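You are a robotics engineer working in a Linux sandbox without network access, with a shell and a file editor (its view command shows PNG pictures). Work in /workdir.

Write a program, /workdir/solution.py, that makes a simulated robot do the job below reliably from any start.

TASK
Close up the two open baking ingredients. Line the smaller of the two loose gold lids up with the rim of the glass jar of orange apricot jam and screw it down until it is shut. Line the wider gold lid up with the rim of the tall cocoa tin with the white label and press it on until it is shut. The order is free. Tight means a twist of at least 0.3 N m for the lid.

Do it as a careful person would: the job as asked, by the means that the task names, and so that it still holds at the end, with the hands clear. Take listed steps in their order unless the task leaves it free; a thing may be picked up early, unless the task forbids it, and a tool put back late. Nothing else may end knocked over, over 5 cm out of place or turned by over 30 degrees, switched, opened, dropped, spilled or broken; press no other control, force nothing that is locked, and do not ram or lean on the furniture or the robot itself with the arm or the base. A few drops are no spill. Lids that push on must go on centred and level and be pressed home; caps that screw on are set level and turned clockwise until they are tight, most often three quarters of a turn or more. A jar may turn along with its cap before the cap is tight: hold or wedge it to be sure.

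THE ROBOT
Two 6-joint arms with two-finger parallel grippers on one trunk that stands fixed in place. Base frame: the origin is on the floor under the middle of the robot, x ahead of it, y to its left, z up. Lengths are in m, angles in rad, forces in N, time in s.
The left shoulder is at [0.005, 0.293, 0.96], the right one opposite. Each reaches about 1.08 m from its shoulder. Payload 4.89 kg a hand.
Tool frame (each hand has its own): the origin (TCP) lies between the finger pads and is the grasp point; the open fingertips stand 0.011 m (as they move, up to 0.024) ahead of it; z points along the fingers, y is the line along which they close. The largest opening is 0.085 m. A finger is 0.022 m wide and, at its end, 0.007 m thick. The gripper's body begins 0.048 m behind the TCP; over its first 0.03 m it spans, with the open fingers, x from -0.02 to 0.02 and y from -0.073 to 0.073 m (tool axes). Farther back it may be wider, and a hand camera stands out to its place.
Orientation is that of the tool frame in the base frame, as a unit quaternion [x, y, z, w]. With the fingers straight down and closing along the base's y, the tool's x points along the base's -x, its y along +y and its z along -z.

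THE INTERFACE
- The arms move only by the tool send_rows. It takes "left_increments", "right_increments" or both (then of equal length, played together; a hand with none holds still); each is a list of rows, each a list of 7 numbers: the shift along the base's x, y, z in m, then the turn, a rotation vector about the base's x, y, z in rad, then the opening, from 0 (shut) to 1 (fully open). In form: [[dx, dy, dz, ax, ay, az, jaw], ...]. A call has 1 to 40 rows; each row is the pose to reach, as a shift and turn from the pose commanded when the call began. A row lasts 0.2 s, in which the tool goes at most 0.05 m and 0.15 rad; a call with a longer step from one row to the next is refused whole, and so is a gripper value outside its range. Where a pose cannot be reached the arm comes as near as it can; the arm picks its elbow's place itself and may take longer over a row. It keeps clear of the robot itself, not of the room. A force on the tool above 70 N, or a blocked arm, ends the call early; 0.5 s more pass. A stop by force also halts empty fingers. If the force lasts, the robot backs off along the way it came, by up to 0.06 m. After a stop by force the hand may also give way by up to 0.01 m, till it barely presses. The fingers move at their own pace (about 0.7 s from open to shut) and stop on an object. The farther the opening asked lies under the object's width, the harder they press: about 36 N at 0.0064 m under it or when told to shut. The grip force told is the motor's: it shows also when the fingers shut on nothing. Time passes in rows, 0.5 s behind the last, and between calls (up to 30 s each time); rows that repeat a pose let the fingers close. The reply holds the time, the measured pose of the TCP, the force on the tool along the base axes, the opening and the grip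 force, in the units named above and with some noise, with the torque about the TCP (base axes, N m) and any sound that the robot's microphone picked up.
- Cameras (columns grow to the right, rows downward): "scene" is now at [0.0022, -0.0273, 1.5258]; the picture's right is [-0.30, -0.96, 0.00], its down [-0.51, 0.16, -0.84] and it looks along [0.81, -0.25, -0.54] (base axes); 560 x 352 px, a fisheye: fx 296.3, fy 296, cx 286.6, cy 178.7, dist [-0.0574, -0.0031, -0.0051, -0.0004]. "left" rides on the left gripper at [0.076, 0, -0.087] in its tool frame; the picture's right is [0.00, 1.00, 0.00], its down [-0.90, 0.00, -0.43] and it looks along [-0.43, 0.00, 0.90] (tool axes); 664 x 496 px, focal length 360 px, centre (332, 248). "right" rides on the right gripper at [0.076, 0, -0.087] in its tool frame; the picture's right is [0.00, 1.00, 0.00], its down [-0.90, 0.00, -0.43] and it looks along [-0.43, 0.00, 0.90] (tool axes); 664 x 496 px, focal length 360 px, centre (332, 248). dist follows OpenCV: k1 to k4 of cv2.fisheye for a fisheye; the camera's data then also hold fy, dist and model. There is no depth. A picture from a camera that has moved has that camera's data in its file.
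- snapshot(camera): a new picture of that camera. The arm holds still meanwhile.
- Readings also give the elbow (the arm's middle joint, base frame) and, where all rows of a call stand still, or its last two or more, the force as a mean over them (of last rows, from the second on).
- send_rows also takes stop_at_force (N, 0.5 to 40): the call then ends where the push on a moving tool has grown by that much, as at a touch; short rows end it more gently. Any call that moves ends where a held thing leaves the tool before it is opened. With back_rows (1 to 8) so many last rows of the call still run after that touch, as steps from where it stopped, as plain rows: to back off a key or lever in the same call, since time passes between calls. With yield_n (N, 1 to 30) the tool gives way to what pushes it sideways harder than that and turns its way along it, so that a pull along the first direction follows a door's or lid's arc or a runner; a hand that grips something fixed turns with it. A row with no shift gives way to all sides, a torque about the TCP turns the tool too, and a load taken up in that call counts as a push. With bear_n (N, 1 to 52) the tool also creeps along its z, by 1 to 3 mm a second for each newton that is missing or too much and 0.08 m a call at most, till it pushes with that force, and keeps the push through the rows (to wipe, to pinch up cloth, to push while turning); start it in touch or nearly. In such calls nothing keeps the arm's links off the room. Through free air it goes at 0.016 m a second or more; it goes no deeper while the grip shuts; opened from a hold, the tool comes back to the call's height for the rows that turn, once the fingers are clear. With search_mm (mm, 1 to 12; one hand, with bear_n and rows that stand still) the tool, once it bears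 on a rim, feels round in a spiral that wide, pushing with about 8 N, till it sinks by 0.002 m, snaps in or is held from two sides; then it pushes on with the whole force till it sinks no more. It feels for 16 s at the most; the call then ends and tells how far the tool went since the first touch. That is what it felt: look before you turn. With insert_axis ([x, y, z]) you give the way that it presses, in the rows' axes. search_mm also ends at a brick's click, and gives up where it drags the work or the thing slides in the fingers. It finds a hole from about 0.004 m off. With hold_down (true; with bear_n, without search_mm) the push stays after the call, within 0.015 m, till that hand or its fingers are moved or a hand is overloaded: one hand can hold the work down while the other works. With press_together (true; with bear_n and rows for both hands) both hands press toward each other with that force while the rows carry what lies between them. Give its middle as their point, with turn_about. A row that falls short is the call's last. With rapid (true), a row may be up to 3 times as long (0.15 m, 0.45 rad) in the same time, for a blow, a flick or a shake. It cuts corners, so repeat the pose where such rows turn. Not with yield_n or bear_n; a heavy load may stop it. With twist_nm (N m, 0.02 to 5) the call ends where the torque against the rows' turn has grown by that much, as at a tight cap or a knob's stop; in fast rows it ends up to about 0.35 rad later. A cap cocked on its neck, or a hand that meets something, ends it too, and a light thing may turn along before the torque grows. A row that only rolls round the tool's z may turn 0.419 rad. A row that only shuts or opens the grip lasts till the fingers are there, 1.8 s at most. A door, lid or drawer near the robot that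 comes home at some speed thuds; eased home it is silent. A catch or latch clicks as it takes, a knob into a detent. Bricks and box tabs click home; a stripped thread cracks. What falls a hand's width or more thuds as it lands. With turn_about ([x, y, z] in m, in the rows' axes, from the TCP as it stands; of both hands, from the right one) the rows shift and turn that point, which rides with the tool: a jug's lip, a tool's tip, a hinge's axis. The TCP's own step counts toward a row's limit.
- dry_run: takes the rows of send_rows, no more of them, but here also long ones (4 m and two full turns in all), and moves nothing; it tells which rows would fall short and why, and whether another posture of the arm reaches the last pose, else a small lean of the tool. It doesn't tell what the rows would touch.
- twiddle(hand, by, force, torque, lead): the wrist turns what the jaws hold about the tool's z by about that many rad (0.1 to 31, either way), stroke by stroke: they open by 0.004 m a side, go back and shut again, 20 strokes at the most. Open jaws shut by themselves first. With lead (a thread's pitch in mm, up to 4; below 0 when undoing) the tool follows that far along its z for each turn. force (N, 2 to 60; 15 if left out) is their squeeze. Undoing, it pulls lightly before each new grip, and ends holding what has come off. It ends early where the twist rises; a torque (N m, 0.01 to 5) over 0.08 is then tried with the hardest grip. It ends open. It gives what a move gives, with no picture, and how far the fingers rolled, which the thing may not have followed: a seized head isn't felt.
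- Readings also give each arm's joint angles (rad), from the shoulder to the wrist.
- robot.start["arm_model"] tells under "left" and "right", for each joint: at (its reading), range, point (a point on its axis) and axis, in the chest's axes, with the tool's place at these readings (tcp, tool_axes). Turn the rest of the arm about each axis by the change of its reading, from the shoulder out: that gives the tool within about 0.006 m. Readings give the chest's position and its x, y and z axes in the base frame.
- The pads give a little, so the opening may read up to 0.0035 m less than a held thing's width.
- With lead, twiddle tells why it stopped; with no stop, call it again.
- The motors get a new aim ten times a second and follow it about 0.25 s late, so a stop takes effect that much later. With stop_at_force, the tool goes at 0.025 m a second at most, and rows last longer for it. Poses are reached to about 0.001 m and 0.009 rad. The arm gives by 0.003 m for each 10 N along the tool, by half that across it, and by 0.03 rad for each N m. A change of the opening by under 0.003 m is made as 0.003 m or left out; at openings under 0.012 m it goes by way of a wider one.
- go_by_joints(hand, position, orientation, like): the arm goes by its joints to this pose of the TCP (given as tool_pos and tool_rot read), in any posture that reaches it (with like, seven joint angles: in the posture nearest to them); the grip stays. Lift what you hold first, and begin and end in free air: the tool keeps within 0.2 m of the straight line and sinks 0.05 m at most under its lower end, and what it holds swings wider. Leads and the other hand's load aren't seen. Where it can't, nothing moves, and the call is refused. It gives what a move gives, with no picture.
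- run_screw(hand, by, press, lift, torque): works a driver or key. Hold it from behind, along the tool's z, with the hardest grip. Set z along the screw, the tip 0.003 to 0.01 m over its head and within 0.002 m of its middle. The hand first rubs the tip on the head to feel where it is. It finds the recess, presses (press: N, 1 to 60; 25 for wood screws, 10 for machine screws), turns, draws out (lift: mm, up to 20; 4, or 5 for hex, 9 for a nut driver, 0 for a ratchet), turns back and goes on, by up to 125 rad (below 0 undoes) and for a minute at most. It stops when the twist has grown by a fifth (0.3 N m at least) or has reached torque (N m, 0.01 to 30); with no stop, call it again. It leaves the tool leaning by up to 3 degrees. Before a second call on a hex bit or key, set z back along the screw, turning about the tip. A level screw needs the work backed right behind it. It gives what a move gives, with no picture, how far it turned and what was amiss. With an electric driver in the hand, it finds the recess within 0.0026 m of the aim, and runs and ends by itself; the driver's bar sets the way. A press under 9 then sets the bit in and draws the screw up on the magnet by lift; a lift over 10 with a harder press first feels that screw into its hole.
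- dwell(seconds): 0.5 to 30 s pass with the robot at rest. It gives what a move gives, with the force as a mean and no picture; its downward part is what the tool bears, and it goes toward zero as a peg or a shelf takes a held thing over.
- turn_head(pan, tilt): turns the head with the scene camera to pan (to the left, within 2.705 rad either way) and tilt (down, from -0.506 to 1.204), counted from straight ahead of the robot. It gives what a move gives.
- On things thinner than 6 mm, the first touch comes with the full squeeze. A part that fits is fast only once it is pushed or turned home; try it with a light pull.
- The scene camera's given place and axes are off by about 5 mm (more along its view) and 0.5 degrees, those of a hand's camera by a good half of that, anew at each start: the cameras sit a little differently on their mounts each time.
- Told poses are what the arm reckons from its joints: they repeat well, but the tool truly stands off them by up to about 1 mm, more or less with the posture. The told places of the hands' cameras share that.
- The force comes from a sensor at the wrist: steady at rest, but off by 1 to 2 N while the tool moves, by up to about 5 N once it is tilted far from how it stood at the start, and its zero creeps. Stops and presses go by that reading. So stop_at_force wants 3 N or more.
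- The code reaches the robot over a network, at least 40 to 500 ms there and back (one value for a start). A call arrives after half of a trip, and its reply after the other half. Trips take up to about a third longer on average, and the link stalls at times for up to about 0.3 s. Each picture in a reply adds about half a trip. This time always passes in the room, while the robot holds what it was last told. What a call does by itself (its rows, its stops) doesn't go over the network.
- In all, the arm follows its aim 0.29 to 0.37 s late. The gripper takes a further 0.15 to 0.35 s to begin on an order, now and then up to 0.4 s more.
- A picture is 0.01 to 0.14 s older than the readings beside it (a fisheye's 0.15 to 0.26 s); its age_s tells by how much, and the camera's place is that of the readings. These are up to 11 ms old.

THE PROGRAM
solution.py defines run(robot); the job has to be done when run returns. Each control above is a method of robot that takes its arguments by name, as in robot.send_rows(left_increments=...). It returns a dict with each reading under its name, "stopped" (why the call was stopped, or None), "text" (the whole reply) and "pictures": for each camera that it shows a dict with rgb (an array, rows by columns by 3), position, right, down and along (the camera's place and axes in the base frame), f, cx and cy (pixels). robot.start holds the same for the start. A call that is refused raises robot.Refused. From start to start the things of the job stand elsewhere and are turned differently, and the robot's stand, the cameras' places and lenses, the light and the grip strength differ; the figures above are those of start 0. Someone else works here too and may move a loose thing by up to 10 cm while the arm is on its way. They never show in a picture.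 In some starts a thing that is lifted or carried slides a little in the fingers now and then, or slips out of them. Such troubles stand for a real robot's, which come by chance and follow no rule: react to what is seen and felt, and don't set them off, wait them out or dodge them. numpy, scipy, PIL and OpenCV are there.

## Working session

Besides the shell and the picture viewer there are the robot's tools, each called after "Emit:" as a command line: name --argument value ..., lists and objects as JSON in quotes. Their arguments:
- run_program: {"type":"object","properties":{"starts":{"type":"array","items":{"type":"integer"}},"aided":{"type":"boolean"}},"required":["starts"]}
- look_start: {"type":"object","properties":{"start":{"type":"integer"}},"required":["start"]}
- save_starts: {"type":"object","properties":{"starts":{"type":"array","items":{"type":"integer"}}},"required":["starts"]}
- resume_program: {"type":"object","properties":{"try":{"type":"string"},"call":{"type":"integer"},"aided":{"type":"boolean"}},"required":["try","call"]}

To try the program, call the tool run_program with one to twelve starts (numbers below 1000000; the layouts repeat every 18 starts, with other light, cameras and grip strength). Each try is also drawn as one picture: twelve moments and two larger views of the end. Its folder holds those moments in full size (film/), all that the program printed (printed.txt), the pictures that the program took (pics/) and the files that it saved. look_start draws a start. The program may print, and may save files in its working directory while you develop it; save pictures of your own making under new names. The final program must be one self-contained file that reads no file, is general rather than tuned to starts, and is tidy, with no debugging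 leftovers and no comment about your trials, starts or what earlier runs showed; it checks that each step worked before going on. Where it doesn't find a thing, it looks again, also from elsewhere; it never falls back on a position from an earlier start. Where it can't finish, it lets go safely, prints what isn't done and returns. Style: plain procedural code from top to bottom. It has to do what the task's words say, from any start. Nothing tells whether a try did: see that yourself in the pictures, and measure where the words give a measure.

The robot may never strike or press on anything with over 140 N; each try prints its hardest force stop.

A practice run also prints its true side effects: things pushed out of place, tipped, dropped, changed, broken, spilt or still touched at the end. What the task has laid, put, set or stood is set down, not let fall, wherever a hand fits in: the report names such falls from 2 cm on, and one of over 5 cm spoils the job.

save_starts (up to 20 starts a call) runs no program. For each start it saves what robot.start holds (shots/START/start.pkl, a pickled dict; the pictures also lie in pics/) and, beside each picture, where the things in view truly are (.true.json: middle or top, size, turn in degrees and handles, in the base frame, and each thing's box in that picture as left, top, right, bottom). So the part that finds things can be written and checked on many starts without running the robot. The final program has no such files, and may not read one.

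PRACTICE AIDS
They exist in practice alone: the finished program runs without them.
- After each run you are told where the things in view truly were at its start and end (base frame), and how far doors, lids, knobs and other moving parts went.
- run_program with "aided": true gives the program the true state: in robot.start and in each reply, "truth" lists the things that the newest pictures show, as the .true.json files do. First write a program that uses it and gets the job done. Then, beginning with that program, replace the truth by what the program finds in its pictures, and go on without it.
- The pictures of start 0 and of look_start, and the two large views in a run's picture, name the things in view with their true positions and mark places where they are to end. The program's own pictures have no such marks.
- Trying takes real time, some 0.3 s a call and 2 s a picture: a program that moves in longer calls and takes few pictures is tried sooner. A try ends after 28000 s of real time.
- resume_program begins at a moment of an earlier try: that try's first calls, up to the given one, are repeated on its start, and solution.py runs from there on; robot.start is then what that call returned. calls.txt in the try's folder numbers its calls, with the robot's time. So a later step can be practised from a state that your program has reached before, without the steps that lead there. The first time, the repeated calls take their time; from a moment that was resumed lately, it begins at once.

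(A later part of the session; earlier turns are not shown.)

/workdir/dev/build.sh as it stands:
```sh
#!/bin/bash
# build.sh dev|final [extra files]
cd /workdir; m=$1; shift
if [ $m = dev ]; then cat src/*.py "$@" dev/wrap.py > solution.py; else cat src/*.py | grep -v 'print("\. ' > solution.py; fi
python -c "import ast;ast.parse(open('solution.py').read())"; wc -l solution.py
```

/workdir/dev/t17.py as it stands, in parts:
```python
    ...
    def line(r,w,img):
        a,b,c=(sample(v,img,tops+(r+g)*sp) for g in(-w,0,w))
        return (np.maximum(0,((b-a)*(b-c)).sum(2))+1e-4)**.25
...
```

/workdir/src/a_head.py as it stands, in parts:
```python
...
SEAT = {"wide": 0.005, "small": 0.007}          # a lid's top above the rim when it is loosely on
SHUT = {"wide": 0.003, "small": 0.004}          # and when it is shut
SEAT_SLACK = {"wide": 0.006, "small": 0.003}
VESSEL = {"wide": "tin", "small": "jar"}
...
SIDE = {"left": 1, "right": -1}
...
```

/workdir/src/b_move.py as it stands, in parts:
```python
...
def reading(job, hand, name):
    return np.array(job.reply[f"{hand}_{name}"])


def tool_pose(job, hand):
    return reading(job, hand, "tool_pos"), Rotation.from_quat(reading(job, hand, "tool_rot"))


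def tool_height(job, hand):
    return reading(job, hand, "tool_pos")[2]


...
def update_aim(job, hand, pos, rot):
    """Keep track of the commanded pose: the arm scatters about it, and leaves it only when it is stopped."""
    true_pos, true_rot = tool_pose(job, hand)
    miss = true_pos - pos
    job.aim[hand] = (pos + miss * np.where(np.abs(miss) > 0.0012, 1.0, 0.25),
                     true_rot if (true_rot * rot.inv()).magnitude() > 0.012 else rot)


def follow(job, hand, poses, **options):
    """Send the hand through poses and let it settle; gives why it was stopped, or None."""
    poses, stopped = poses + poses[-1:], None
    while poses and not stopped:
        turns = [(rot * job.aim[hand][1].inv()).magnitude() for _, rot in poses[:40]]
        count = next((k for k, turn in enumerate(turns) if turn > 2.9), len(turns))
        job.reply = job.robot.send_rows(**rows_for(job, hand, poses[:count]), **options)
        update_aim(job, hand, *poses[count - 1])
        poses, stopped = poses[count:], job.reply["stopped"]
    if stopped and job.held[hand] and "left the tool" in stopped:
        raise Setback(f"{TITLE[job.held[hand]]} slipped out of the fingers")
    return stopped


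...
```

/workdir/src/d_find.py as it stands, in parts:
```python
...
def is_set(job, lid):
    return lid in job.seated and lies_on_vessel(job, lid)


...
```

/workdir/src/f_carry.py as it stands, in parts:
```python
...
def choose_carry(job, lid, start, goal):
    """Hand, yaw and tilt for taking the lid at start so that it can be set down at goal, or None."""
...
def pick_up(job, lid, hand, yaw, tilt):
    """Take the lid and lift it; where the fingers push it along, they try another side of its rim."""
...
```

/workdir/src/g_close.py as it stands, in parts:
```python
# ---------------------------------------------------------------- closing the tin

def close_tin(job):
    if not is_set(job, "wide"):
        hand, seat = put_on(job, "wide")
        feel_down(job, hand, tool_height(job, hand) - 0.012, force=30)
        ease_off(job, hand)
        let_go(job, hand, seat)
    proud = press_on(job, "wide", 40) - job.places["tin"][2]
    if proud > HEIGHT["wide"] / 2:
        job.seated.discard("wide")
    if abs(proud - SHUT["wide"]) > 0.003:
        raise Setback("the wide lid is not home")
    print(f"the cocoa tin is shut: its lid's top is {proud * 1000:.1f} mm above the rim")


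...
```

View /workdir/runs/039_start79/film.png

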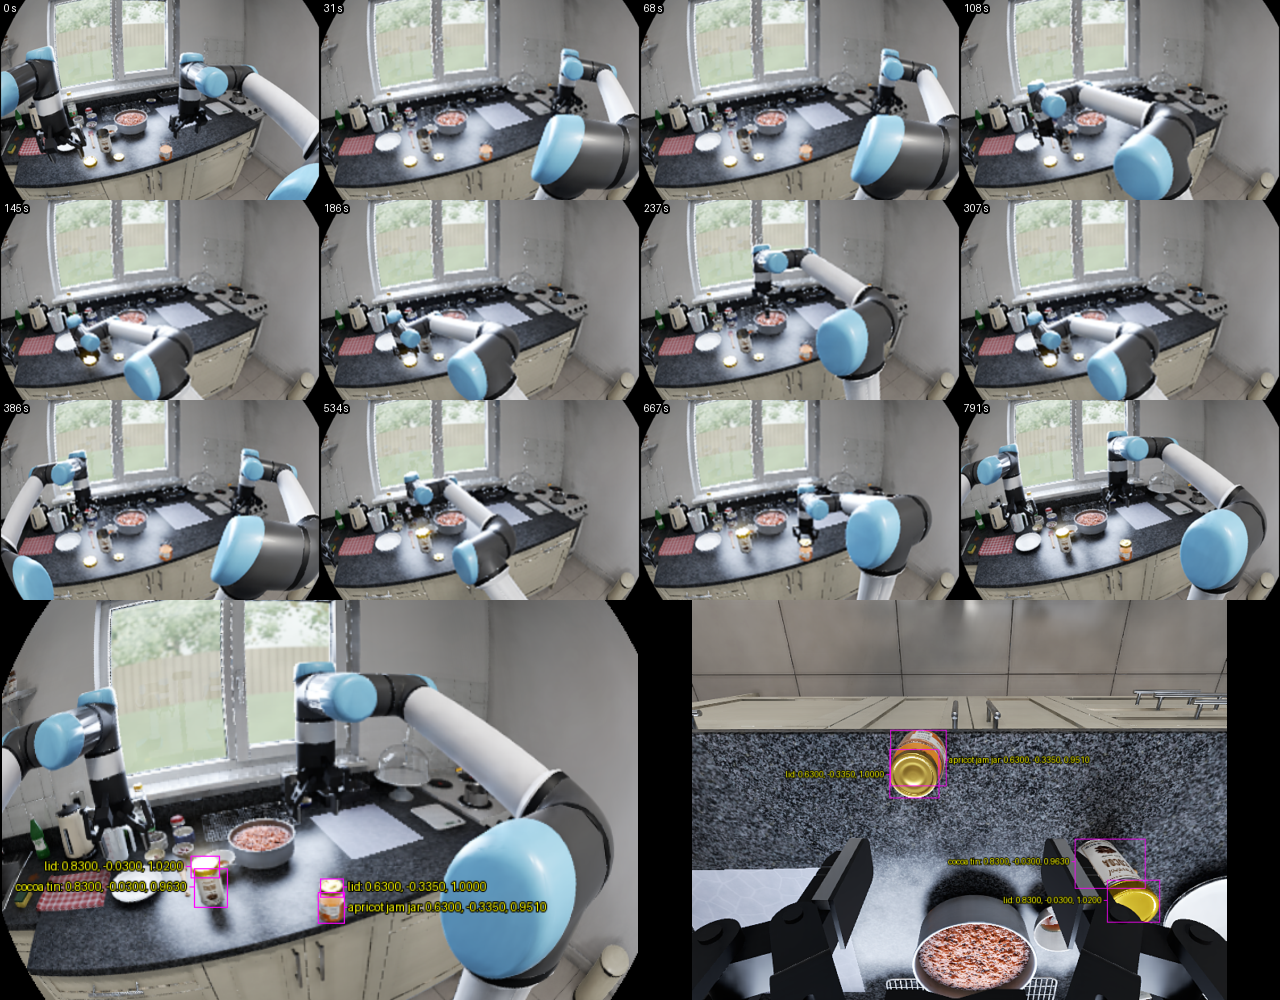

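Emit:
run_program --starts '[81,82,83,84,85,86,87,88,89]'

```text
start 81: the program ran to its end; ended at 461 s after 187 calls; force stops 0; side effects: none; picture: runs/040_start81/film.png
truly, at the start (base frame, m): apricot jam jar middle [0.702, -0.208, 0.951], turned 104.0 degrees; cocoa tin middle [0.78, -0.03, 0.963], turned -90.0 degrees; lid middle [0.67, -0.09, 0.907], turned -90.0 degrees
truly, at the end (base frame, m): apricot jam jar middle [0.701, -0.208, 0.951], turned 103.0 degrees; cocoa tin middle [0.78, -0.03, 0.963], turned -90.0 degrees; lid middle [0.701, -0.208, 1.0], turned -8.0 degrees; lid middle [0.78, -0.03, 1.02], turned -98.0 degrees
truly, parts that move: top drawer slides from 0 (shut) to 475 (open) mm: 0 at the start, 0 to 0 on the way, 0 at the end; second drawer slides from 0 (shut) to 475 (open) mm: 0 at the start, 0 to 0 on the way, 0 at the end; left middle cupboard door turns from 0 (shut) to 108 (open) degrees: 0 at the start, 0 to 0 on the way, 0 at the end
the cocoa tin is shut: its lid's top is 1.8 mm above the rim
the jam jar is shut: its lid turned 262 degrees and bore 0.51 N m

start 82: the program ran to its end; ended at 471 s after 176 calls; force stops 0; side effects: none; picture: runs/040_start82/film.png
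truly, at the start (base frame, m): apricot jam jar middle [0.649, -0.259, 0.951], turned -12.0 degrees; cocoa tin middle [0.837, -0.158, 0.963], turned -113.0 degrees; lid middle [0.73, 0.13, 0.909], turned -90.0 degrees; lid middle [0.72, -0.04, 0.907], turned -90.0 degrees
truly, at the end (base frame, m): apricot jam jar middle [0.65, -0.257, 0.951], turned -12.0 degrees; cocoa tin middle [0.837, -0.158, 0.963], turned -112.0 degrees; lid middle [0.65, -0.257, 1.0], turned 6.0 degrees; lid middle [0.837, -0.158, 1.02], turned -88.0 degrees
truly, parts that move: top drawer slides from 0 (shut) to 475 (open) mm: 0 at the start, 0 to 0 on the way, 0 at the end; second drawer slides from 0 (shut) to 475 (open) mm: 0 at the start, 0 to 0 on the way, 0 at the end; left middle cupboard door turns from 0 (shut) to 108 (open) degrees: 0 at the start, 0 to 0 on the way, 0 at the end
the cocoa tin is shut: its lid's top is 2.4 mm above the rim
the jam jar is shut: its lid turned 260 degrees and bore 0.52 N m

start 83: the program ran to its end; ended at 434 s after 190 calls; force stops 0; side effects: none; picture: runs/040_start83/film.png
truly, at the start (base frame, m): apricot jam jar middle [0.802, -0.341, 0.951], turned -149.0 degrees; cocoa tin middle [0.78, 0.07, 0.963], turned -90.0 degrees; lid middle [0.68, 0.18, 0.909], turned -90.0 degrees; lid middle [0.67, 0.01, 0.907], turned -90.0 degrees
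truly, at the end (base frame, m): apricot jam jar middle [0.8, -0.34, 0.951], turned -150.0 degrees; cocoa tin middle [0.78, 0.07, 0.963], turned -90.0 degrees; lid middle [0.78, 0.07, 1.02], turned -39.0 degrees; lid middle [0.8, -0.34, 1.0], turned -10.0 degrees
truly, parts that move: top drawer slides from 0 (shut) to 475 (open) mm: 0 at the start, 0 to 0 on the way, 0 at the end; second drawer slides from 0 (shut) to 475 (open) mm: 0 at the start, 0 to 0 on the way, 0 at the end; left middle cupboard door turns from 0 (shut) to 108 (open) degrees: 0 at the start, 0 to 0 on the way, 0 at the end; right cupboard drawer slides from 0 (shut) to 475 (open) mm: 0 at the start, 0 to 0 on the way, 0 at the end
the cocoa tin is shut: its lid's top is 2.3 mm above the rim
the jam jar is shut: its lid turned 261 degrees and bore 0.52 N m

start 84: the program ran to its end; ended at 438 s after 190 calls; force stops 0; side effects: none; picture: runs/040_start84/film.png
truly, at the start (base frame, m): apricot jam jar middle [0.684, -0.411, 0.951], turned 30.0 degrees; cocoa tin middle [0.759, -0.036, 0.963], turned -103.0 degrees; lid middle [0.68, 0.08, 0.909], turned -90.0 degrees; lid middle [0.67, -0.09, 0.907], turned -90.0 degrees
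truly, at the end (base frame, m): apricot jam jar middle [0.685, -0.411, 0.951], turned 29.0 degrees; cocoa tin middle [0.758, -0.036, 0.963], turned -103.0 degrees; lid middle [0.685, -0.411, 1.0], turned -18.0 degrees; lid middle [0.758, -0.036, 1.02], turned -93.0 degrees
truly, parts that move: top drawer slides from 0 (shut) to 475 (open) mm: 0 at the start, 0 to 0 on the way, 0 at the end; second drawer slides from 0 (shut) to 475 (open) mm: 0 at the start, 0 to 0 on the way, 0 at the end; left middle cupboard door turns from 0 (shut) to 108 (open) degrees: 0 at the start, 0 to 0 on the way, 0 at the end; right middle cupboard door turns from 0 (shut) to 108 (open) degrees: 0 at the start, 0 to 0 on the way, 0 at the end
the cocoa tin is shut: its lid's top is 2.0 mm above the rim
the jam jar is shut: its lid turned 262 degrees and bore 0.50 N m

start 85: the program ran to its end; ended at 440 s after 195 calls; force stops 0; side effects: none; picture: runs/040_start85/film.png
truly, at the start (base frame, m): apricot jam jar middle [0.663, -0.336, 0.951], turned 153.0 degrees; cocoa tin middle [0.733, 0.233, 0.963], turned -80.0 degrees; lid middle [0.73, 0.13, 0.909], turned -90.0 degrees; lid middle [0.72, -0.04, 0.907], turned -90.0 degrees
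truly, at the end (base frame, m): apricot jam jar middle [0.664, -0.334, 0.951], turned 153.0 degrees; cocoa tin middle [0.733, 0.233, 0.963], turned -80.0 degrees; lid middle [0.664, -0.334, 1.0], turned 6.0 degrees; lid middle [0.733, 0.233, 1.02], turned -91.0 degrees
truly, parts that move: top drawer slides from 0 (shut) to 475 (open) mm: 0 at the start, 0 to 0 on the way, 0 at the end; second drawer slides from 0 (shut) to 475 (open) mm: 0 at the start, 0 to 0 on the way, 0 at the end; left middle cupboard door turns from 0 (shut) to 108 (open) degrees: 0 at the start, 0 to 0 on the way, 0 at the end; right middle cupboard door turns from 0 (shut) to 108 (open) degrees: 0 at the start, 0 to 0 on the way, 0 at the end
the cocoa tin is shut: its lid's top is 2.6 mm above the rim
the jam jar is shut: its lid turned 261 degrees and bore 0.52 N m

start 86: the program ran to its end; ended at 397 s after 171 calls; force stops 0; side effects: none; picture: runs/040_start86/film.png
truly, at the start (base frame, m): apricot jam jar middle [0.595, -0.154, 0.951], turned 93.0 degrees; cocoa tin middle [0.73, 0.02, 0.963], turned -90.0 degrees; lid middle [0.62, -0.04, 0.907], turned -90.0 degrees; lid middle [0.63, 0.13, 0.909], turned -90.0 degrees
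truly, at the end (base frame, m): apricot jam jar middle [0.595, -0.153, 0.951], turned 93.0 degrees; cocoa tin middle [0.73, 0.02, 0.963], turned -90.0 degrees; lid middle [0.595, -0.153, 1.0], turned -27.0 degrees; lid middle [0.73, 0.02, 1.02], turned -91.0 degrees; teaspoon middle [0.834, -0.049, 0.942], turned 23.0 degrees
truly, parts that move: top drawer slides from 0 (shut) to 475 (open) mm: 0 at the start, 0 to 0 on the way, 0 at the end; second drawer slides from 0 (shut) to 475 (open) mm: 0 at the start, 0 to 0 on the way, 0 at the end; left middle cupboard door turns from 0 (shut) to 108 (open) degrees: 0 at the start, 0 to 0 on the way, 0 at the end
the cocoa tin is shut: its lid's top is 2.3 mm above the rim
the jam jar is shut: its lid turned 274 degrees and bore 0.52 N m

start 87: the program ran to its end; ended at 407 s after 172 calls; force stops 0; side effects: none; picture: runs/040_start87/film.png
truly, at the start (base frame, m): apricot jam jar middle [0.703, -0.286, 0.951], turned -150.0 degrees; cocoa tin middle [0.743, -0.168, 0.963], turned -148.0 degrees; lid middle [0.68, 0.13, 0.909], turned -90.0 degrees; lid middle [0.67, -0.04, 0.907], turned -90.0 degrees
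truly, at the end (base frame, m): apricot jam jar middle [0.702, -0.286, 0.951], turned -151.0 degrees; cocoa tin middle [0.743, -0.168, 0.963], turned -148.0 degrees; lid middle [0.702, -0.286, 1.0], turned -54.0 degrees; lid middle [0.743, -0.168, 1.02], turned -89.0 degrees
truly, parts that move: top drawer slides from 0 (shut) to 475 (open) mm: 0 at the start, 0 to 0 on the way, 0 at the end; second drawer slides from 0 (shut) to 475 (open) mm: 0 at the start, 0 to 0 on the way, 0 at the end; left middle cupboard door turns from 0 (shut) to 108 (open) degrees: 0 at the start, 0 to 0 on the way, 0 at the end
the cocoa tin is shut: its lid's top is 2.7 mm above the rim
the jam jar is shut: its lid turned 261 degrees and bore 0.51 N m

start 88: the program ran to its end; ended at 476 s after 202 calls; force stops 0; side effects: none; picture: runs/040_start88/film.png
truly, at the start (base frame, m): apricot jam jar middle [0.648, -0.144, 0.951], turned 24.0 degrees; cocoa tin middle [0.804, -0.101, 0.963], turned 179.0 degrees; lid middle [0.72, -0.04, 0.907], turned -90.0 degrees; lid middle [0.73, 0.13, 0.909], turned -90.0 degrees
truly, at the end (base frame, m): apricot jam jar middle [0.648, -0.143, 0.951], turned 22.0 degrees; cocoa tin middle [0.804, -0.102, 0.963], turned 178.0 degrees; lid middle [0.648, -0.143, 1.0], turned -32.0 degrees; lid middle [0.804, -0.102, 1.021], turned -98.0 degrees
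truly, parts that move: top drawer slides from 0 (shut) to 475 (open) mm: 0 at the start, 0 to 0 on the way, 0 at the end; second drawer slides from 0 (shut) to 475 (open) mm: 0 at the start, 0 to 0 on the way, 0 at the end; left middle cupboard door turns from 0 (shut) to 108 (open) degrees: 0 at the start, 0 to 0 on the way, 0 at the end
the cocoa tin is shut: its lid's top is 3.4 mm above the rim
the jam jar is shut: its lid turned 273 degrees and bore 0.49 N m

start 89: the program ran to its end; ended at 405 s after 172 calls; force stops 0; side effects: none; picture: runs/040_start89/film.png
truly, at the start (base frame, m): apricot jam jar middle [0.679, -0.263, 0.951], turned -98.0 degrees; cocoa tin middle [0.78, 0.02, 0.963], turned -90.0 degrees; lid middle [0.68, 0.13, 0.909], turned -90.0 degrees; lid middle [0.67, -0.04, 0.907], turned -90.0 degrees
truly, at the end (base frame, m): apricot jam jar middle [0.68, -0.262, 0.951], turned -99.0 degrees; cocoa tin middle [0.78, 0.02, 0.963], turned -90.0 degrees; lid middle [0.68, -0.262, 1.0], turned -9.0 degrees; lid middle [0.78, 0.02, 1.02], turned -90.0 degrees
truly, parts that move: top drawer slides from 0 (shut) to 475 (open) mm: 0 at the start, 0 to 0 on the way, 0 at the end; second drawer slides from 0 (shut) to 475 (open) mm: 0 at the start, 0 to 0 on the way, 0 at the end; left middle cupboard door turns from 0 (shut) to 108 (open) degrees: 0 at the start, 0 to 0 on the way, 0 at the end
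the cocoa tin is shut: its lid's top is 2.6 mm above the rim
the jam jar is shut: its lid turned 262 degrees and bore 0.52 N m
```

```bash
cd /workdir; cmp solution.py dev/final_v3.py && echo same; tail -2 runs/040_start88/calls.txt; grep -h -i -o "click[^']*\|snap[^']*\|thud[^']*" runs/038_start*/log.txt | sort | uniq -c | head; grep -n -i "click\|sound\|microph" runs/038_start67/log.txt | cut -c1-330 | head -5; ls runs/040_start88/pics | tail -4
```

```text
same
201 473.1 s send_rows
202 476.3 s send_rows
      3 snap
195_right.json
195_right.png
204_right.json
204_right.png
```

View /workdir/runs/040_start88/film.png

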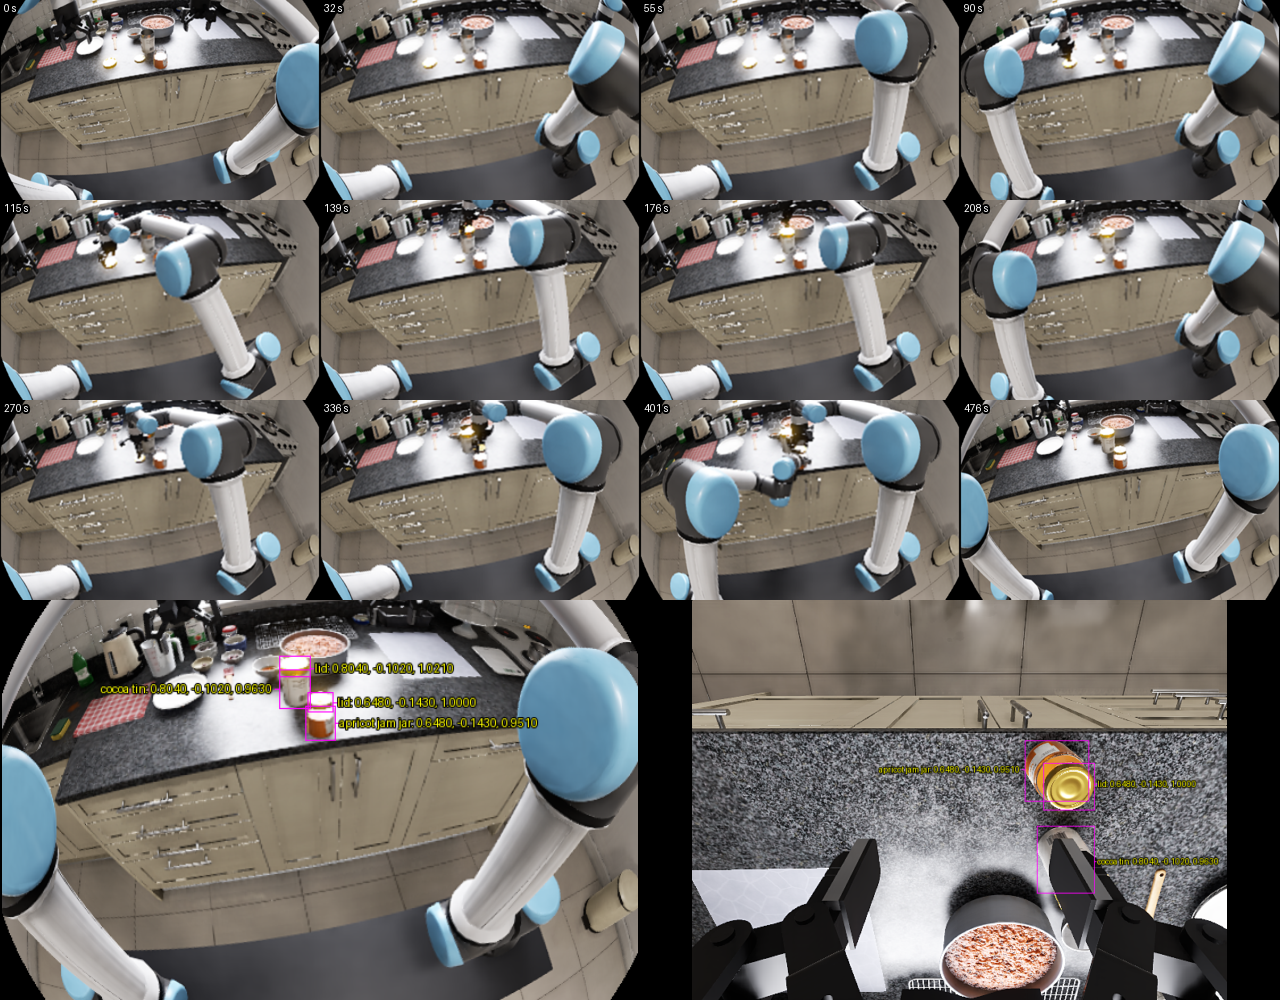

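```bash
cd /workdir; grep -h "snap" runs/038_start67/log.txt | cut -c1-400; cat > dev/x_pull.py <<'EOF'


def run(robot):
    job = SimpleNamespace(robot=robot, reply=robot.start, jaw=dict.fromkeys(SIDE, 1.0), held=dict.fromkeys(SIDE),
                          grip={}, mount={'left': np.zeros(6), 'right': np.zeros(6)}, places={'wide': np.array([0.804, -0.102, 1.0295]), 'tin': np.array([0.804, -0.102, 1.026]), 'jar': np.array([0.648, -0.143, 1.003])}, spots=[], seated=set(), holding=None, turned=0.0,
                          jar_home=None)
    job.aim = {hand: tool_pose(job, hand) for hand in SIDE}
    top = job.places['wide']
    hand, yaw, tilt = choose_carry(job, 'wide', top, top)
    yaw = np.radians(-98 + 11.25) + np.radians(22.5) * round((yaw - np.radians(-98 + 11.25)) / np.radians(22.5))
    pick_up(job, 'wide', hand, yaw, tilt)
    print('lifted', reading(job, hand, 'wrist_force'), tool_height(job, hand))
EOF
dev/build.sh dev dev/x_pull.py
```

```text
#78 t180.5 go<go_level<feel_down<close_tin<attempt< l stop_at_force=30 p[0.7316, 0.2319, 1.0251] F[-2.1, 0.1, 19.8] M[0.18, 0.22, 0.02] w0.0841/42.7 ['heard: snap']
1190 solution.py
```

Emit:
resume_program --try "040_start88" --call 202

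```text
start 88: the program ran to its end; ended at 580 s after 54 calls; force stops 0; side effects: cocoa was pushed out of place; picture: runs/041_start88/film.png
truly, at the start (base frame, m): apricot jam jar middle [0.648, -0.144, 0.951], turned 24.0 degrees; cocoa tin middle [0.804, -0.101, 0.963], turned 179.0 degrees; lid middle [0.72, -0.04, 0.907], turned -90.0 degrees; lid middle [0.73, 0.13, 0.909], turned -90.0 degrees
truly, at the end (base frame, m): apricot jam jar middle [0.648, -0.143, 0.951], turned 22.0 degrees; cocoa tin middle [0.821, -0.14, 0.963], turned 116.0 degrees; lid middle [0.822, -0.14, 1.021], turned -160.0 degrees; lid middle [0.648, -0.143, 1.0], turned -32.0 degrees; teaspoon middle [0.934, -0.049, 0.942], turned 23.0 degrees; small bowl middle [0.972, -0.033, 0.925], turned -90.0 degrees; fruit cake middle [1.036, -0.2, 0.93]; cake tin middle [1.035, -0.2, 0.937], turned -90.0 degrees; pastry brush middle [0.962, 0.105, 0.906], turned 4.0 degrees; cherry dish middle [1.122, 0.095, 0.915], turned -90.0 degrees
truly, parts that move: top drawer slides from 0 (shut) to 475 (open) mm: 0 at the start, 0 to 0 on the way, 0 at the end; second drawer slides from 0 (shut) to 475 (open) mm: 0 at the start, 0 to 0 on the way, 0 at the end; left middle cupboard door turns from 0 (shut) to 108 (open) degrees: 0 at the start, 0 to 0 on the way, 0 at the end
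grasp 3 0.0853 -10.6; grasp 15 0.0853 -8.6; grasp 9 0.084 -7.1; grasp 20 0.0844 -7.4; grasp 15 0.0853 -9.4; Traceback (most recent call last):;   File "solution.py", line 1186, in run;     try: _run(Proxy());          ~~~~^^^^^^^^^;   File "solution.py", line 1140, in run;     pick_up(job, 'wide', hand, yaw, tilt);     ~~~~~~~^^^^^^^^^^^^^^^^^^^^^^^^^^^^^^;   File "solution.py", line 705, in pick_up;     raise Setback(f"the fingers miss {TITLE[lid]}"); <run_path>.Setback: the fingers miss the wide lid
```

```bash
cd /workdir; cp dev/final_v3.py solution.py; cmp solution.py runs/040_start88/solution.py && echo restored
```

```text
restored
```

```bash
cd /workdir; for d in runs/*_start*; do [ -f $d/log.txt ] || continue; t=$(grep -c "cocoa tin is shut" $d/log.txt); [ $t -gt 0 ] || continue; echo "$(basename $d) snaps=$(grep -c 'snap' $d/log.txt) $(grep 'snap' $d/log.txt | awk '{print $3,$5}' | cut -c1-60 | tr '\n' ';') $(grep -o 'top is [-0-9.]* mm' $d/log.txt)"; done | awk '{k=$2" "$3" "$4; c[k]++; if($2!="snaps=1") print} END{for(k in c) print c[k],k}'; awk '$2>150 && $2<235' runs/040_start88/calls.txt | tr '\n' ';'
```

```text
2 snaps=1 bear_down<press_on<close_tin<attempt<per bear_n=40;
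5 snaps=1 bear_down<close_tin<attempt bear_n=30;
2 snaps=1 bear_down<close_tin bear_n=40;
14 snaps=1 go<go_level<feel_down<close_tin<attempt< stop_at_force=30;
38 snaps=1 bear_down<close_tin bear_n=30;
64 150.6 s send_rows;65 150.9 s snapshot;66 152.9 s send_rows;67 154.6 s send_rows;68 157.8 s send_rows;69 159.7 s send_rows;70 160.9 s send_rows;71 161.1 s snapshot;72 163.9 s send_rows;73 165.1 s send_rows;74 166.6 s send_rows;75 169.8 s send_rows;76 171.3 s send_rows;77 172.9 s send_rows;78 173.2 s snapshot;79 175.6 s send_rows;80 177.0 s send_rows;81 179.8 s send_rows;82 182.9 s send_rows;83 184.1 s send_rows;84 185.6 s send_rows;85 188.4 s send_rows;86 193.2 s send_rows;87 196.8 s send_rows;88 197.1 s snapshot;89 200.9 s send_rows;90 201.1 s snapshot;91 205.0 s send_rows;92 205.3 s snapshot;93 207.7 s send_rows;94 207.9 s snapshot;95 211.7 s send_rows;96 211.9 s snapshot;97 215.7 s send_rows;98 215.9 s snapshot;99 219.9 s send_rows;100 223.6 s send_rows;101 223.8 s snapshot;102 227.6 s send_rows;103 227.8 s snapshot;104 231.6 s send_rows;105 231.8 s snapshot;106 234.2 s send_rows;107 234.4 s snapshot;
```

```bash
cd /workdir; python - <<'EOF'
s=open('src/b_move.py').read()
old='''        update_aim(job, hand, *poses[count - 1])
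        poses, stopped'''
new='''        job.snapped = job.snapped or "snap" in job.reply["text"]
        update_aim(job, hand, *poses[count - 1])
        poses, stopped'''
assert old in s
open('src/b_move.py','w').write(s.replace(old,new))
s=open('src/g_close.py').read()
for old,new in (('''def close_tin(job):
    if not is_set(job, "wide"):
''','''def close_tin(job):
    """Press the wide lid on, first in the fingers and then from above, until it has been heard to snap home."""
    if not is_set(job, "wide"):
        job.snapped = False
'''),
('''    if abs(proud - SHUT["wide"]) > 0.003:''','''    if not job.snapped or proud > SHUT + 0.003:'''),
('''print(f"the cocoa tin is shut: its lid's top is {proud * 1000:.1f} mm above the rim")''','''print(f"the cocoa tin is shut: its lid snapped home, with its top {proud * 1000:.1f} mm above the rim")'''),
('''# ---------------------------------------------------------------- closing the tin

''','''# ---------------------------------------------------------------- closing the tin

SHUT = 0.003        # the wide lid's top above the rim when it is home


'''),
('''                          jar_home=None)''','''                          snapped=False, jar_home=None)''')):
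    assert old in s, old
    s=s.replace(old,new)
open('src/g_close.py','w').write(s)
s=open('src/a_head.py').read()
old='''SHUT = {"wide": 0.003, "small": 0.004}          # and when it is shut
'''
assert old in s
open('src/a_head.py','w').write(s.replace(old,''))
EOF
grep -n "SHUT" src/*.py; grep -h -o "heard: [a-z ,]*" runs/*/log.txt | sort | uniq -c; dev/build.sh dev
```

```text
src/g_close.py:3:SHUT = 0.003        # the wide lid's top above the rim when it is home
src/g_close.py:17:    if not job.snapped or proud > SHUT + 0.003:
     73 heard: snap
      5 heard: thud
      2 heard: thud, thud
1183 solution.py
```

Emit:
run_program --starts '[88,79]'

```text
start 88: the program ran to its end; ended at 462 s after 189 calls; force stops 0; side effects: none; picture: runs/042_start88/film.png
truly, at the start (base frame, m): apricot jam jar middle [0.648, -0.144, 0.951], turned 24.0 degrees; cocoa tin middle [0.804, -0.101, 0.963], turned 179.0 degrees; lid middle [0.72, -0.04, 0.907], turned -90.0 degrees; lid middle [0.73, 0.13, 0.909], turned -90.0 degrees
truly, at the end (base frame, m): apricot jam jar middle [0.647, -0.144, 0.951], turned 22.0 degrees; cocoa tin middle [0.803, -0.101, 0.963], turned 179.0 degrees; lid middle [0.647, -0.144, 1.0], turned -19.0 degrees; lid middle [0.803, -0.101, 1.02], turned -90.0 degrees
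truly, parts that move: top drawer slides from 0 (shut) to 475 (open) mm: 0 at the start, 0 to 0 on the way, 0 at the end; second drawer slides from 0 (shut) to 475 (open) mm: 0 at the start, 0 to 0 on the way, 0 at the end; left middle cupboard door turns from 0 (shut) to 108 (open) degrees: 0 at the start, 0 to 0 on the way, 0 at the end
pressed 0.9173; grasp 11 0.084 0.1; grip [ 0.   0.8 -2.2] -0.18; seated 0 -0.7 [ 0.4 -0. ]; pressed 1.0283; the cocoa tin is shut: its lid snapped home, with its top 2.3 mm above the rim; pressed 0.9137; drawn [ 0.72  -0.041  0.914] [0.002 0.06  0.   ] [0.725 0.008 0.914]; grasp 15 0.0609 0.3; grip [-0.1  1.1  5.7] 0.0; seated 1 -1.1 [-0.7  0.2]; hold -25; the jam jar is shut: its lid turned 261 degrees and bore 0.51 N m

start 79: the program ran to its end; ended at 444 s after 186 calls; force stops 0; side effects: none; picture: runs/042_start79/film.png
truly, at the start (base frame, m): apricot jam jar middle [0.631, -0.337, 0.951], turned 178.0 degrees; cocoa tin middle [0.83, -0.03, 0.963], turned -90.0 degrees
truly, at the end (base frame, m): apricot jam jar middle [0.63, -0.336, 0.951], turned 177.0 degrees; cocoa tin middle [0.83, -0.03, 0.963], turned -91.0 degrees; lid middle [0.63, -0.336, 1.0], turned -17.0 degrees; lid middle [0.83, -0.03, 1.02], turned -90.0 degrees
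truly, parts that move: top drawer slides from 0 (shut) to 475 (open) mm: 0 at the start, 0 to 0 on the way, 0 at the end; second drawer slides from 0 (shut) to 475 (open) mm: 0 at the start, 0 to 0 on the way, 0 at the end; left middle cupboard door turns from 0 (shut) to 108 (open) degrees: 0 at the start, 0 to 0 on the way, 0 at the end
pressed 0.9176; grasp 19 0.0852 -11.0; grasp 7 0.0848 -0.9; grip [ 1.4 -0.3 -2.1] -0.18; seated 0 -0.9 [ 0.4 -0.3]; pressed 1.0265; the cocoa tin is shut: its lid snapped home, with its top 0.5 mm above the rim; pressed 0.9122; grasp 8 0.0604 0.2; grip [-0.5 -0.4  5.5] 0.0; seated 0 -0.5 [-0.2 -0.3]; hold -25; the jam jar is shut: its lid turned 263 degrees and bore 0.51 N m
```

```bash
cd /workdir; cat > solution.py <<'EOF'
def run(robot):
    print([line for line in robot.start["text"].split("\n") if "heard" in line or "stopped" in line])
EOF
```

```text
(no output)
```

Emit:
resume_program --try "040_start88" --call 72

```text
start 88: the program ran to its end; ended at 164 s after 0 calls; force stops 0; side effects: cocoa/cap is still touched; picture: runs/043_start88/film.png
truly, at the start (base frame, m): apricot jam jar middle [0.648, -0.144, 0.951], turned 24.0 degrees; cocoa tin middle [0.804, -0.101, 0.963], turned 179.0 degrees; lid middle [0.72, -0.04, 0.907], turned -90.0 degrees; lid middle [0.73, 0.13, 0.909], turned -90.0 degrees
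truly, at the end (base frame, m): apricot jam jar middle [0.648, -0.144, 0.951], turned 24.0 degrees; cocoa tin middle [0.804, -0.101, 0.963], turned 179.0 degrees; lid middle [0.804, -0.102, 1.024], turned -97.0 degrees; lid middle [0.72, -0.04, 0.907], turned -90.0 degrees; teaspoon middle [0.934, -0.049, 0.942], turned 23.0 degrees; small bowl middle [0.972, -0.033, 0.925], turned -90.0 degrees; fruit cake middle [1.036, -0.2, 0.93]; cake tin middle [1.035, -0.2, 0.937], turned -90.0 degrees; pastry brush middle [0.962, 0.105, 0.906], turned 4.0 degrees; cherry dish middle [1.122, 0.095, 0.915], turned -90.0 degrees; side plate middle [0.958, 0.279, 0.916], turned -70.0 degrees; side plate middle [0.958, 0.28, 0.91], turned -90.0 degrees
truly, parts that move: top drawer slides from 0 (shut) to 475 (open) mm: 0 at the start, 0 to 0 on the way, 0 at the end; second drawer slides from 0 (shut) to 475 (open) mm: 0 at the start, 0 to 0 on the way, 0 at the end; left middle cupboard door turns from 0 (shut) to 108 (open) degrees: 0 at the start, 0 to 0 on the way, 0 at the end
[]
```

```bash
cd /workdir; dev/build.sh final; cp solution.py dev/final_v4.py; awk 'length>120{print FILENAME": "FNR": "length}' solution.py; diff dev/final_v3.py dev/final_v4.py; grep -n "open(\|pickle\|truth\|import " solution.py
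```

```text
1121 solution.py
17d16
< SHUT = {"wide": 0.003, "small": 0.004}          # and when it is shut
146a146
>         job.snapped = job.snapped or "snap" in job.reply["text"]
862a863,865
> SHUT = 0.003        # the wide lid's top above the rim when it is home
> 
> 
863a867
>     """Press the wide lid on, first in the fingers and then from above, until it has been heard to snap home."""
864a869
>         job.snapped = False
872c877
<     if abs(proud - SHUT["wide"]) > 0.003:
---
>     if not job.snapped or proud > SHUT + 0.003:
874c879
<     print(f"the cocoa tin is shut: its lid's top is {proud * 1000:.1f} mm above the rim")
---
>     print(f"the cocoa tin is shut: its lid snapped home, with its top {proud * 1000:.1f} mm above the rim")
1107c1112
<                           jar_home=None)
---
>                           snapped=False, jar_home=None)
2:import itertools
3:from types import SimpleNamespace
5:import cv2
6:import numpy as np
7:from scipy.optimize import least_squares
8:from scipy.spatial.transform import Rotation
```

```bash
cd /workdir; cat > solution.py <<'EOF'
def run(robot):
    print([line[:150] for line in robot.start["text"].split("\n") if "heard" in line or "stopped" in line or line.startswith(("right_tool_pos", "right_wrist", "right_grip", "right_mom"))])
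EOF
```

```text
(no output)
```

Emit:
resume_program --try "040_start88" --call 82

```text
start 88: the program ran to its end; ended at 183 s after 0 calls; force stops 0; side effects: cocoa/cap is still touched; picture: runs/044_start88/film.png
truly, at the start (base frame, m): apricot jam jar middle [0.648, -0.144, 0.951], turned 24.0 degrees; cocoa tin middle [0.804, -0.101, 0.963], turned 179.0 degrees; lid middle [0.72, -0.04, 0.907], turned -90.0 degrees; lid middle [0.73, 0.13, 0.909], turned -90.0 degrees
truly, at the end (base frame, m): apricot jam jar middle [0.648, -0.144, 0.951], turned 24.0 degrees; cocoa tin middle [0.804, -0.102, 0.963], turned 178.0 degrees; lid middle [0.804, -0.102, 1.021], turned -98.0 degrees; lid middle [0.72, -0.04, 0.907], turned -90.0 degrees; teaspoon middle [0.934, -0.049, 0.942], turned 23.0 degrees; small bowl middle [0.972, -0.033, 0.925], turned -90.0 degrees; fruit cake middle [1.036, -0.2, 0.93]; cake tin middle [1.035, -0.2, 0.937], turned -90.0 degrees; pastry brush middle [0.962, 0.105, 0.906], turned 4.0 degrees; cherry dish middle [1.122, 0.095, 0.915], turned -90.0 degrees; side plate middle [0.958, 0.279, 0.916], turned -70.0 degrees; side plate middle [0.958, 0.28, 0.91], turned -90.0 degrees
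['right_tool_pos: [0.8031, -0.103, 1.0533]', 'right_wrist_force: [-0.5, 0.0, 39.6]', 'right_moment: [-0.16, 0.13, 0.0]', 'right_grip_width: 0.0']
```

Emit:
resume_program --try "040_start88" --call 72

```text
start 88: the program ran to its end; ended at 164 s after 0 calls; force stops 0; side effects: cocoa/cap is still touched; picture: runs/045_start88/film.png
truly, at the start (base frame, m): apricot jam jar middle [0.648, -0.144, 0.951], turned 24.0 degrees; cocoa tin middle [0.804, -0.101, 0.963], turned 179.0 degrees; lid middle [0.72, -0.04, 0.907], turned -90.0 degrees; lid middle [0.73, 0.13, 0.909], turned -90.0 degrees
truly, at the end (base frame, m): apricot jam jar middle [0.648, -0.144, 0.951], turned 24.0 degrees; cocoa tin middle [0.804, -0.101, 0.963], turned 179.0 degrees; lid middle [0.804, -0.102, 1.024], turned -97.0 degrees; lid middle [0.72, -0.04, 0.907], turned -90.0 degrees; teaspoon middle [0.934, -0.049, 0.942], turned 23.0 degrees; small bowl middle [0.972, -0.033, 0.925], turned -90.0 degrees; fruit cake middle [1.036, -0.2, 0.93]; cake tin middle [1.035, -0.2, 0.937], turned -90.0 degrees; pastry brush middle [0.962, 0.105, 0.906], turned 4.0 degrees; cherry dish middle [1.122, 0.095, 0.915], turned -90.0 degrees; side plate middle [0.958, 0.279, 0.916], turned -70.0 degrees; side plate middle [0.958, 0.28, 0.91], turned -90.0 degrees
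['right_tool_pos: [0.805, -0.1003, 1.0281]', 'right_wrist_force: [-1.0, 0.6, 19.4]', 'right_moment: [-0.24, 0.06, 0.09]', 'right_grip_width: 0.084']
```

```bash
cd /workdir; cp dev/final_v4.py solution.py; grep -B8 -A3 "snap'" runs/042_start88/log.txt | cut -c1-210
```

```text
#55 t138.4 go<settle_at<seat_lid<put_on<close_tin<a r stop_at_force=6 p[0.8041, -0.1002, 1.0492] F[-0.2, 0.1, -0.3] M[0.0, -0.01, 0.02] w0.084/30.2 
#56 t141.8 go<go_level<feel_down<seat_lid<put_on<cl r stop_at_force=4 p[0.8045, -0.1, 1.0283] F[-0.8, 0.6, -0.2] M[-0.08, -0.1, 0.01] w0.084/30.4 ['stopped in row 13 (right hand): the force on the tool changed 
#57 t143.6 bear_down<seat_lid<put_on<close_tin<atte r bear_n=7 p[0.8045, -0.1001, 1.0281] F[-1.0, 0.5, 6.7] M[-0.09, -0.08, 0.0] w0.084/30.4 
#58 t144.9 go<go_level<ease_off<bear_down<seat_lid< r  p[0.8045, -0.1001, 1.0282] F[-0.5, 0.7, 2.2] M[-0.11, -0.07, 0.0] w0.084/30.2 
#59 pic19 check_grip<seat_lid<put_on<clo
. lid wide [ 0.  -0.3  0. ] 1.49 [0.78 0.86 0.32 0.13]
. lid wide [-0.4 -0.1  0.9] 1.59 [0.76 0.95 0.32 0.13]
. !seated 0 -0.7 [ 0.4 -0. ]
#60 t148.3 go<go_level<feel_down<close_tin<attempt< r stop_at_force=30 p[0.8048, -0.1003, 1.0267] F[-0.1, 0.3, 18.9] M[-0.06, -0.05, 0.04] w0.084/31.1 ['heard: snap']
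#61 t149.6 go<go_level<ease_off<close_tin<attempt<p r  p[0.8043, -0.1003, 1.0268] F[0.2, 0.1, -0.3] M[-0.02, -0.24, -0.01] w0.084/30.6 
#62 t151.0 set_jaw<let_go<close_tin<attempt<persist r  p[0.8043, -0.1003, 1.0268] F[-0.2, 0.2, -0.6] M[-0.03, -0.04, 0.02] w0.0853/0.0 
#63 t154.3 go<go_level<let_go<close_tin<attempt<per r  p[0.8042, -0.1, 1.057] F[-0.5, 0.4, -1.2] M[-0.04, -0.08, 0.0] w0.0853/0.1 
```

```bash
cd /workdir; cat > solution.py <<'EOF'
def run(robot):
    print([line[:150] for line in robot.start["text"].split("\n") if "heard" in line or "stopped" in line or line.startswith(("right_tool_pos", "right_wrist", "right_grip", "right_mom"))])
    print({k: v for k, v in robot.start.items() if k not in ("text", "pictures", "truth", "arm_model") and not k.startswith(("left", "right", "chest", "head"))})
    r = robot.snapshot(camera="right")
    print([t for t in r.get("truth", []) if t["name"] in ("lid", "cocoa tin")])
EOF
```

```text
(no output)
```

Emit:
resume_program --try "042_start88" --call 60 --aided true

```text
start 88: the program ran to its end; ended at 149 s after 1 calls; force stops 0; side effects: cocoa/cap is still touched; picture: runs/046_start88/film.png
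truly, at the start (base frame, m): apricot jam jar middle [0.648, -0.144, 0.951], turned 24.0 degrees; cocoa tin middle [0.804, -0.101, 0.963], turned 179.0 degrees; lid middle [0.72, -0.04, 0.907], turned -90.0 degrees; lid middle [0.73, 0.13, 0.909], turned -90.0 degrees
truly, at the end (base frame, m): apricot jam jar middle [0.648, -0.144, 0.951], turned 24.0 degrees; cocoa tin middle [0.804, -0.101, 0.963], turned 179.0 degrees; lid middle [0.804, -0.101, 1.02], turned -90.0 degrees; lid middle [0.72, -0.04, 0.907], turned -90.0 degrees; teaspoon middle [0.934, -0.049, 0.942], turned 23.0 degrees; small bowl middle [0.972, -0.033, 0.925], turned -90.0 degrees; fruit cake middle [1.036, -0.2, 0.93]; cake tin middle [1.035, -0.2, 0.937], turned -90.0 degrees; pastry brush middle [0.962, 0.105, 0.906], turned 4.0 degrees; cherry dish middle [1.122, 0.095, 0.915], turned -90.0 degrees; side plate middle [0.958, 0.279, 0.916], turned -70.0 degrees; side plate middle [0.958, 0.28, 0.91], turned -90.0 degrees
truly, parts that move: top drawer slides from 0 (shut) to 475 (open) mm: 0 at the start, 0 to 0 on the way, 0 at the end; second drawer slides from 0 (shut) to 475 (open) mm: 0 at the start, 0 to 0 on the way, 0 at the end; left middle cupboard door turns from 0 (shut) to 108 (open) degrees: 0 at the start, 0 to 0 on the way, 0 at the end
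['right_tool_pos: [0.8048, -0.1001, 1.0268]', 'right_wrist_force: [-0.1, 0.3, 18.9]', 'right_moment: [-0.06, -0.05, 0.04]', 'right_grip_width: 0.084', 'heard: snap']
{'stopped': None, 'time_s': 148.3, 'heard': 'snap'}
[{'name': 'cocoa tin', 'centre': [0.804, -0.101, 0.963], 'size': [0.078, 0.078, 0.126], 'yaw': 179.0, 'tilt': 0, 'foot_top_z': [0.9, 1.026]}, {'name': 'lid', 'centre': [0.804, -0.101, 1.02], 'size': [0.086, 0.086, 0.018], 'yaw': -90.0, 'tilt': 0, 'foot_top_z': [1.011, 1.029]}, {'name': 'lid', 'centre': [0.72, -0.04, 0.907], 'size': [0.061, 0.061, 0.014], 'yaw': -90.0, 'tilt': 0, 'foot_top_z': [0.9, 0.914]}]
```

Emit:
resume_program --try "040_start88" --call 77 --aided true

```text
start 88: the program ran to its end; ended at 173 s after 1 calls; force stops 0; side effects: none; picture: runs/047_start88/film.png
truly, at the start (base frame, m): apricot jam jar middle [0.648, -0.144, 0.951], turned 24.0 degrees; cocoa tin middle [0.804, -0.101, 0.963], turned 179.0 degrees; lid middle [0.72, -0.04, 0.907], turned -90.0 degrees; lid middle [0.73, 0.13, 0.909], turned -90.0 degrees
truly, at the end (base frame, m): apricot jam jar middle [0.648, -0.144, 0.951], turned 24.0 degrees; cocoa tin middle [0.804, -0.102, 0.963], turned 178.0 degrees; lid middle [0.804, -0.102, 1.024], turned -98.0 degrees; lid middle [0.72, -0.04, 0.907], turned -90.0 degrees; small bowl middle [0.972, -0.033, 0.925], turned -90.0 degrees; fruit cake middle [1.036, -0.2, 0.93]; cake tin middle [1.035, -0.2, 0.937], turned -90.0 degrees; pastry brush middle [0.962, 0.105, 0.906], turned 4.0 degrees
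['right_tool_pos: [0.7572, -0.1534, 1.1401]', 'right_wrist_force: [-0.3, 0.2, -0.3]', 'right_moment: [-0.03, -0.02, 0.0]', 'right_grip_width: 0.0853']
{'stopped': None, 'time_s': 172.9}
[{'name': 'cocoa tin', 'centre': [0.804, -0.102, 0.963], 'size': [0.078, 0.078, 0.126], 'yaw': 178.0, 'tilt': 0, 'foot_top_z': [0.9, 1.026]}, {'name': 'lid', 'centre': [0.804, -0.102, 1.024], 'size': [0.086, 0.086, 0.018], 'yaw': -98.0, 'tilt': 6, 'foot_top_z': [1.009, 1.039]}, {'name': 'lid', 'centre': [0.72, -0.04, 0.907], 'size': [0.061, 0.061, 0.014], 'yaw': -90.0, 'tilt': 0, 'foot_top_z': [0.9, 0.914]}]
```

Emit:
resume_program --try "040_start88" --call 85 --aided true

```text
start 88: the program ran to its end; ended at 189 s after 1 calls; force stops 0; side effects: none; picture: runs/048_start88/film.png
truly, at the start (base frame, m): apricot jam jar middle [0.648, -0.144, 0.951], turned 24.0 degrees; cocoa tin middle [0.804, -0.101, 0.963], turned 179.0 degrees; lid middle [0.72, -0.04, 0.907], turned -90.0 degrees; lid middle [0.73, 0.13, 0.909], turned -90.0 degrees
truly, at the end (base frame, m): apricot jam jar middle [0.648, -0.144, 0.951], turned 24.0 degrees; cocoa tin middle [0.804, -0.102, 0.963], turned 178.0 degrees; lid middle [0.804, -0.102, 1.021], turned -98.0 degrees; lid middle [0.72, -0.04, 0.907], turned -90.0 degrees; teaspoon middle [0.934, -0.049, 0.942], turned 23.0 degrees; small bowl middle [0.972, -0.033, 0.925], turned -90.0 degrees; fruit cake middle [1.036, -0.2, 0.93]; cake tin middle [1.035, -0.2, 0.937], turned -90.0 degrees; pastry brush middle [0.962, 0.105, 0.906], turned 4.0 degrees; cherry dish middle [1.122, 0.095, 0.915], turned -90.0 degrees; side plate middle [0.958, 0.279, 0.916], turned -70.0 degrees; side plate middle [0.958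, 0.28, 0.91], turned -90.0 degrees
['right_tool_pos: [0.804, -0.1025, 1.0797]', 'right_wrist_force: [-0.2, 0.6, -0.9]', 'right_moment: [-0.09, -0.03, -0.01]', 'right_grip_width: 0.0853']
{'stopped': None, 'time_s': 188.4}
[{'name': 'cocoa tin', 'centre': [0.804, -0.102, 0.963], 'size': [0.078, 0.078, 0.126], 'yaw': 178.0, 'tilt': 0, 'foot_top_z': [0.9, 1.026]}, {'name': 'lid', 'centre': [0.804, -0.102, 1.021], 'size': [0.086, 0.086, 0.018], 'yaw': -98.0, 'tilt': 0, 'foot_top_z': [1.012, 1.03]}, {'name': 'lid', 'centre': [0.72, -0.04, 0.907], 'size': [0.061, 0.061, 0.014], 'yaw': -90.0, 'tilt': 0, 'foot_top_z': [0.9, 0.914]}]
```

```bash
cd /workdir; cp dev/final_v4.py solution.py
```

```text
(no output)
```

```bash
cd /workdir; cat > solution.py <<'EOF'
def run(robot):
    print(robot.start.get("heard"), robot.start["right_tool_pos"], robot.start["right_wrist_force"])
    r = robot.snapshot(camera="right")
    print(r.get("heard"), [t for t in r.get("truth", []) if t["name"] in ("lid",)][:1])
EOF
grep -l "1.021\]" runs/*/log.txt | head -20
```

```text
runs/017_start1/log.txt
runs/027_start51/log.txt
runs/038_start49/log.txt
```

Emit:
resume_program --try "040_start88" --call 81 --aided true

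```text
start 88: the program ran to its end; ended at 180 s after 1 calls; force stops 0; side effects: none; picture: runs/049_start88/film.png
truly, at the start (base frame, m): apricot jam jar middle [0.648, -0.144, 0.951], turned 24.0 degrees; cocoa tin middle [0.804, -0.101, 0.963], turned 179.0 degrees; lid middle [0.72, -0.04, 0.907], turned -90.0 degrees; lid middle [0.73, 0.13, 0.909], turned -90.0 degrees
truly, at the end (base frame, m): apricot jam jar middle [0.648, -0.144, 0.951], turned 24.0 degrees; cocoa tin middle [0.804, -0.102, 0.963], turned 178.0 degrees; lid middle [0.804, -0.102, 1.021], turned -98.0 degrees; lid middle [0.72, -0.04, 0.907], turned -90.0 degrees; teaspoon middle [0.934, -0.049, 0.942], turned 23.0 degrees; small bowl middle [0.972, -0.033, 0.925], turned -90.0 degrees; fruit cake middle [1.036, -0.2, 0.93]; cake tin middle [1.035, -0.2, 0.937], turned -90.0 degrees; pastry brush middle [0.962, 0.105, 0.906], turned 4.0 degrees; cherry dish middle [1.122, 0.095, 0.915], turned -90.0 degrees; side plate middle [0.958, 0.279, 0.916], turned -70.0 degrees; side plate middle [0.958, 0.28, 0.91], turned -90.0 degrees
snap [0.8036, -0.1023, 1.0571] [0.1, 0.4, -0.5]
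None [{'name': 'lid', 'centre': [0.804, -0.102, 1.021], 'size': [0.086, 0.086, 0.018], 'yaw': -98.0, 'tilt': 0, 'foot_top_z': [1.012, 1.03]}]
```

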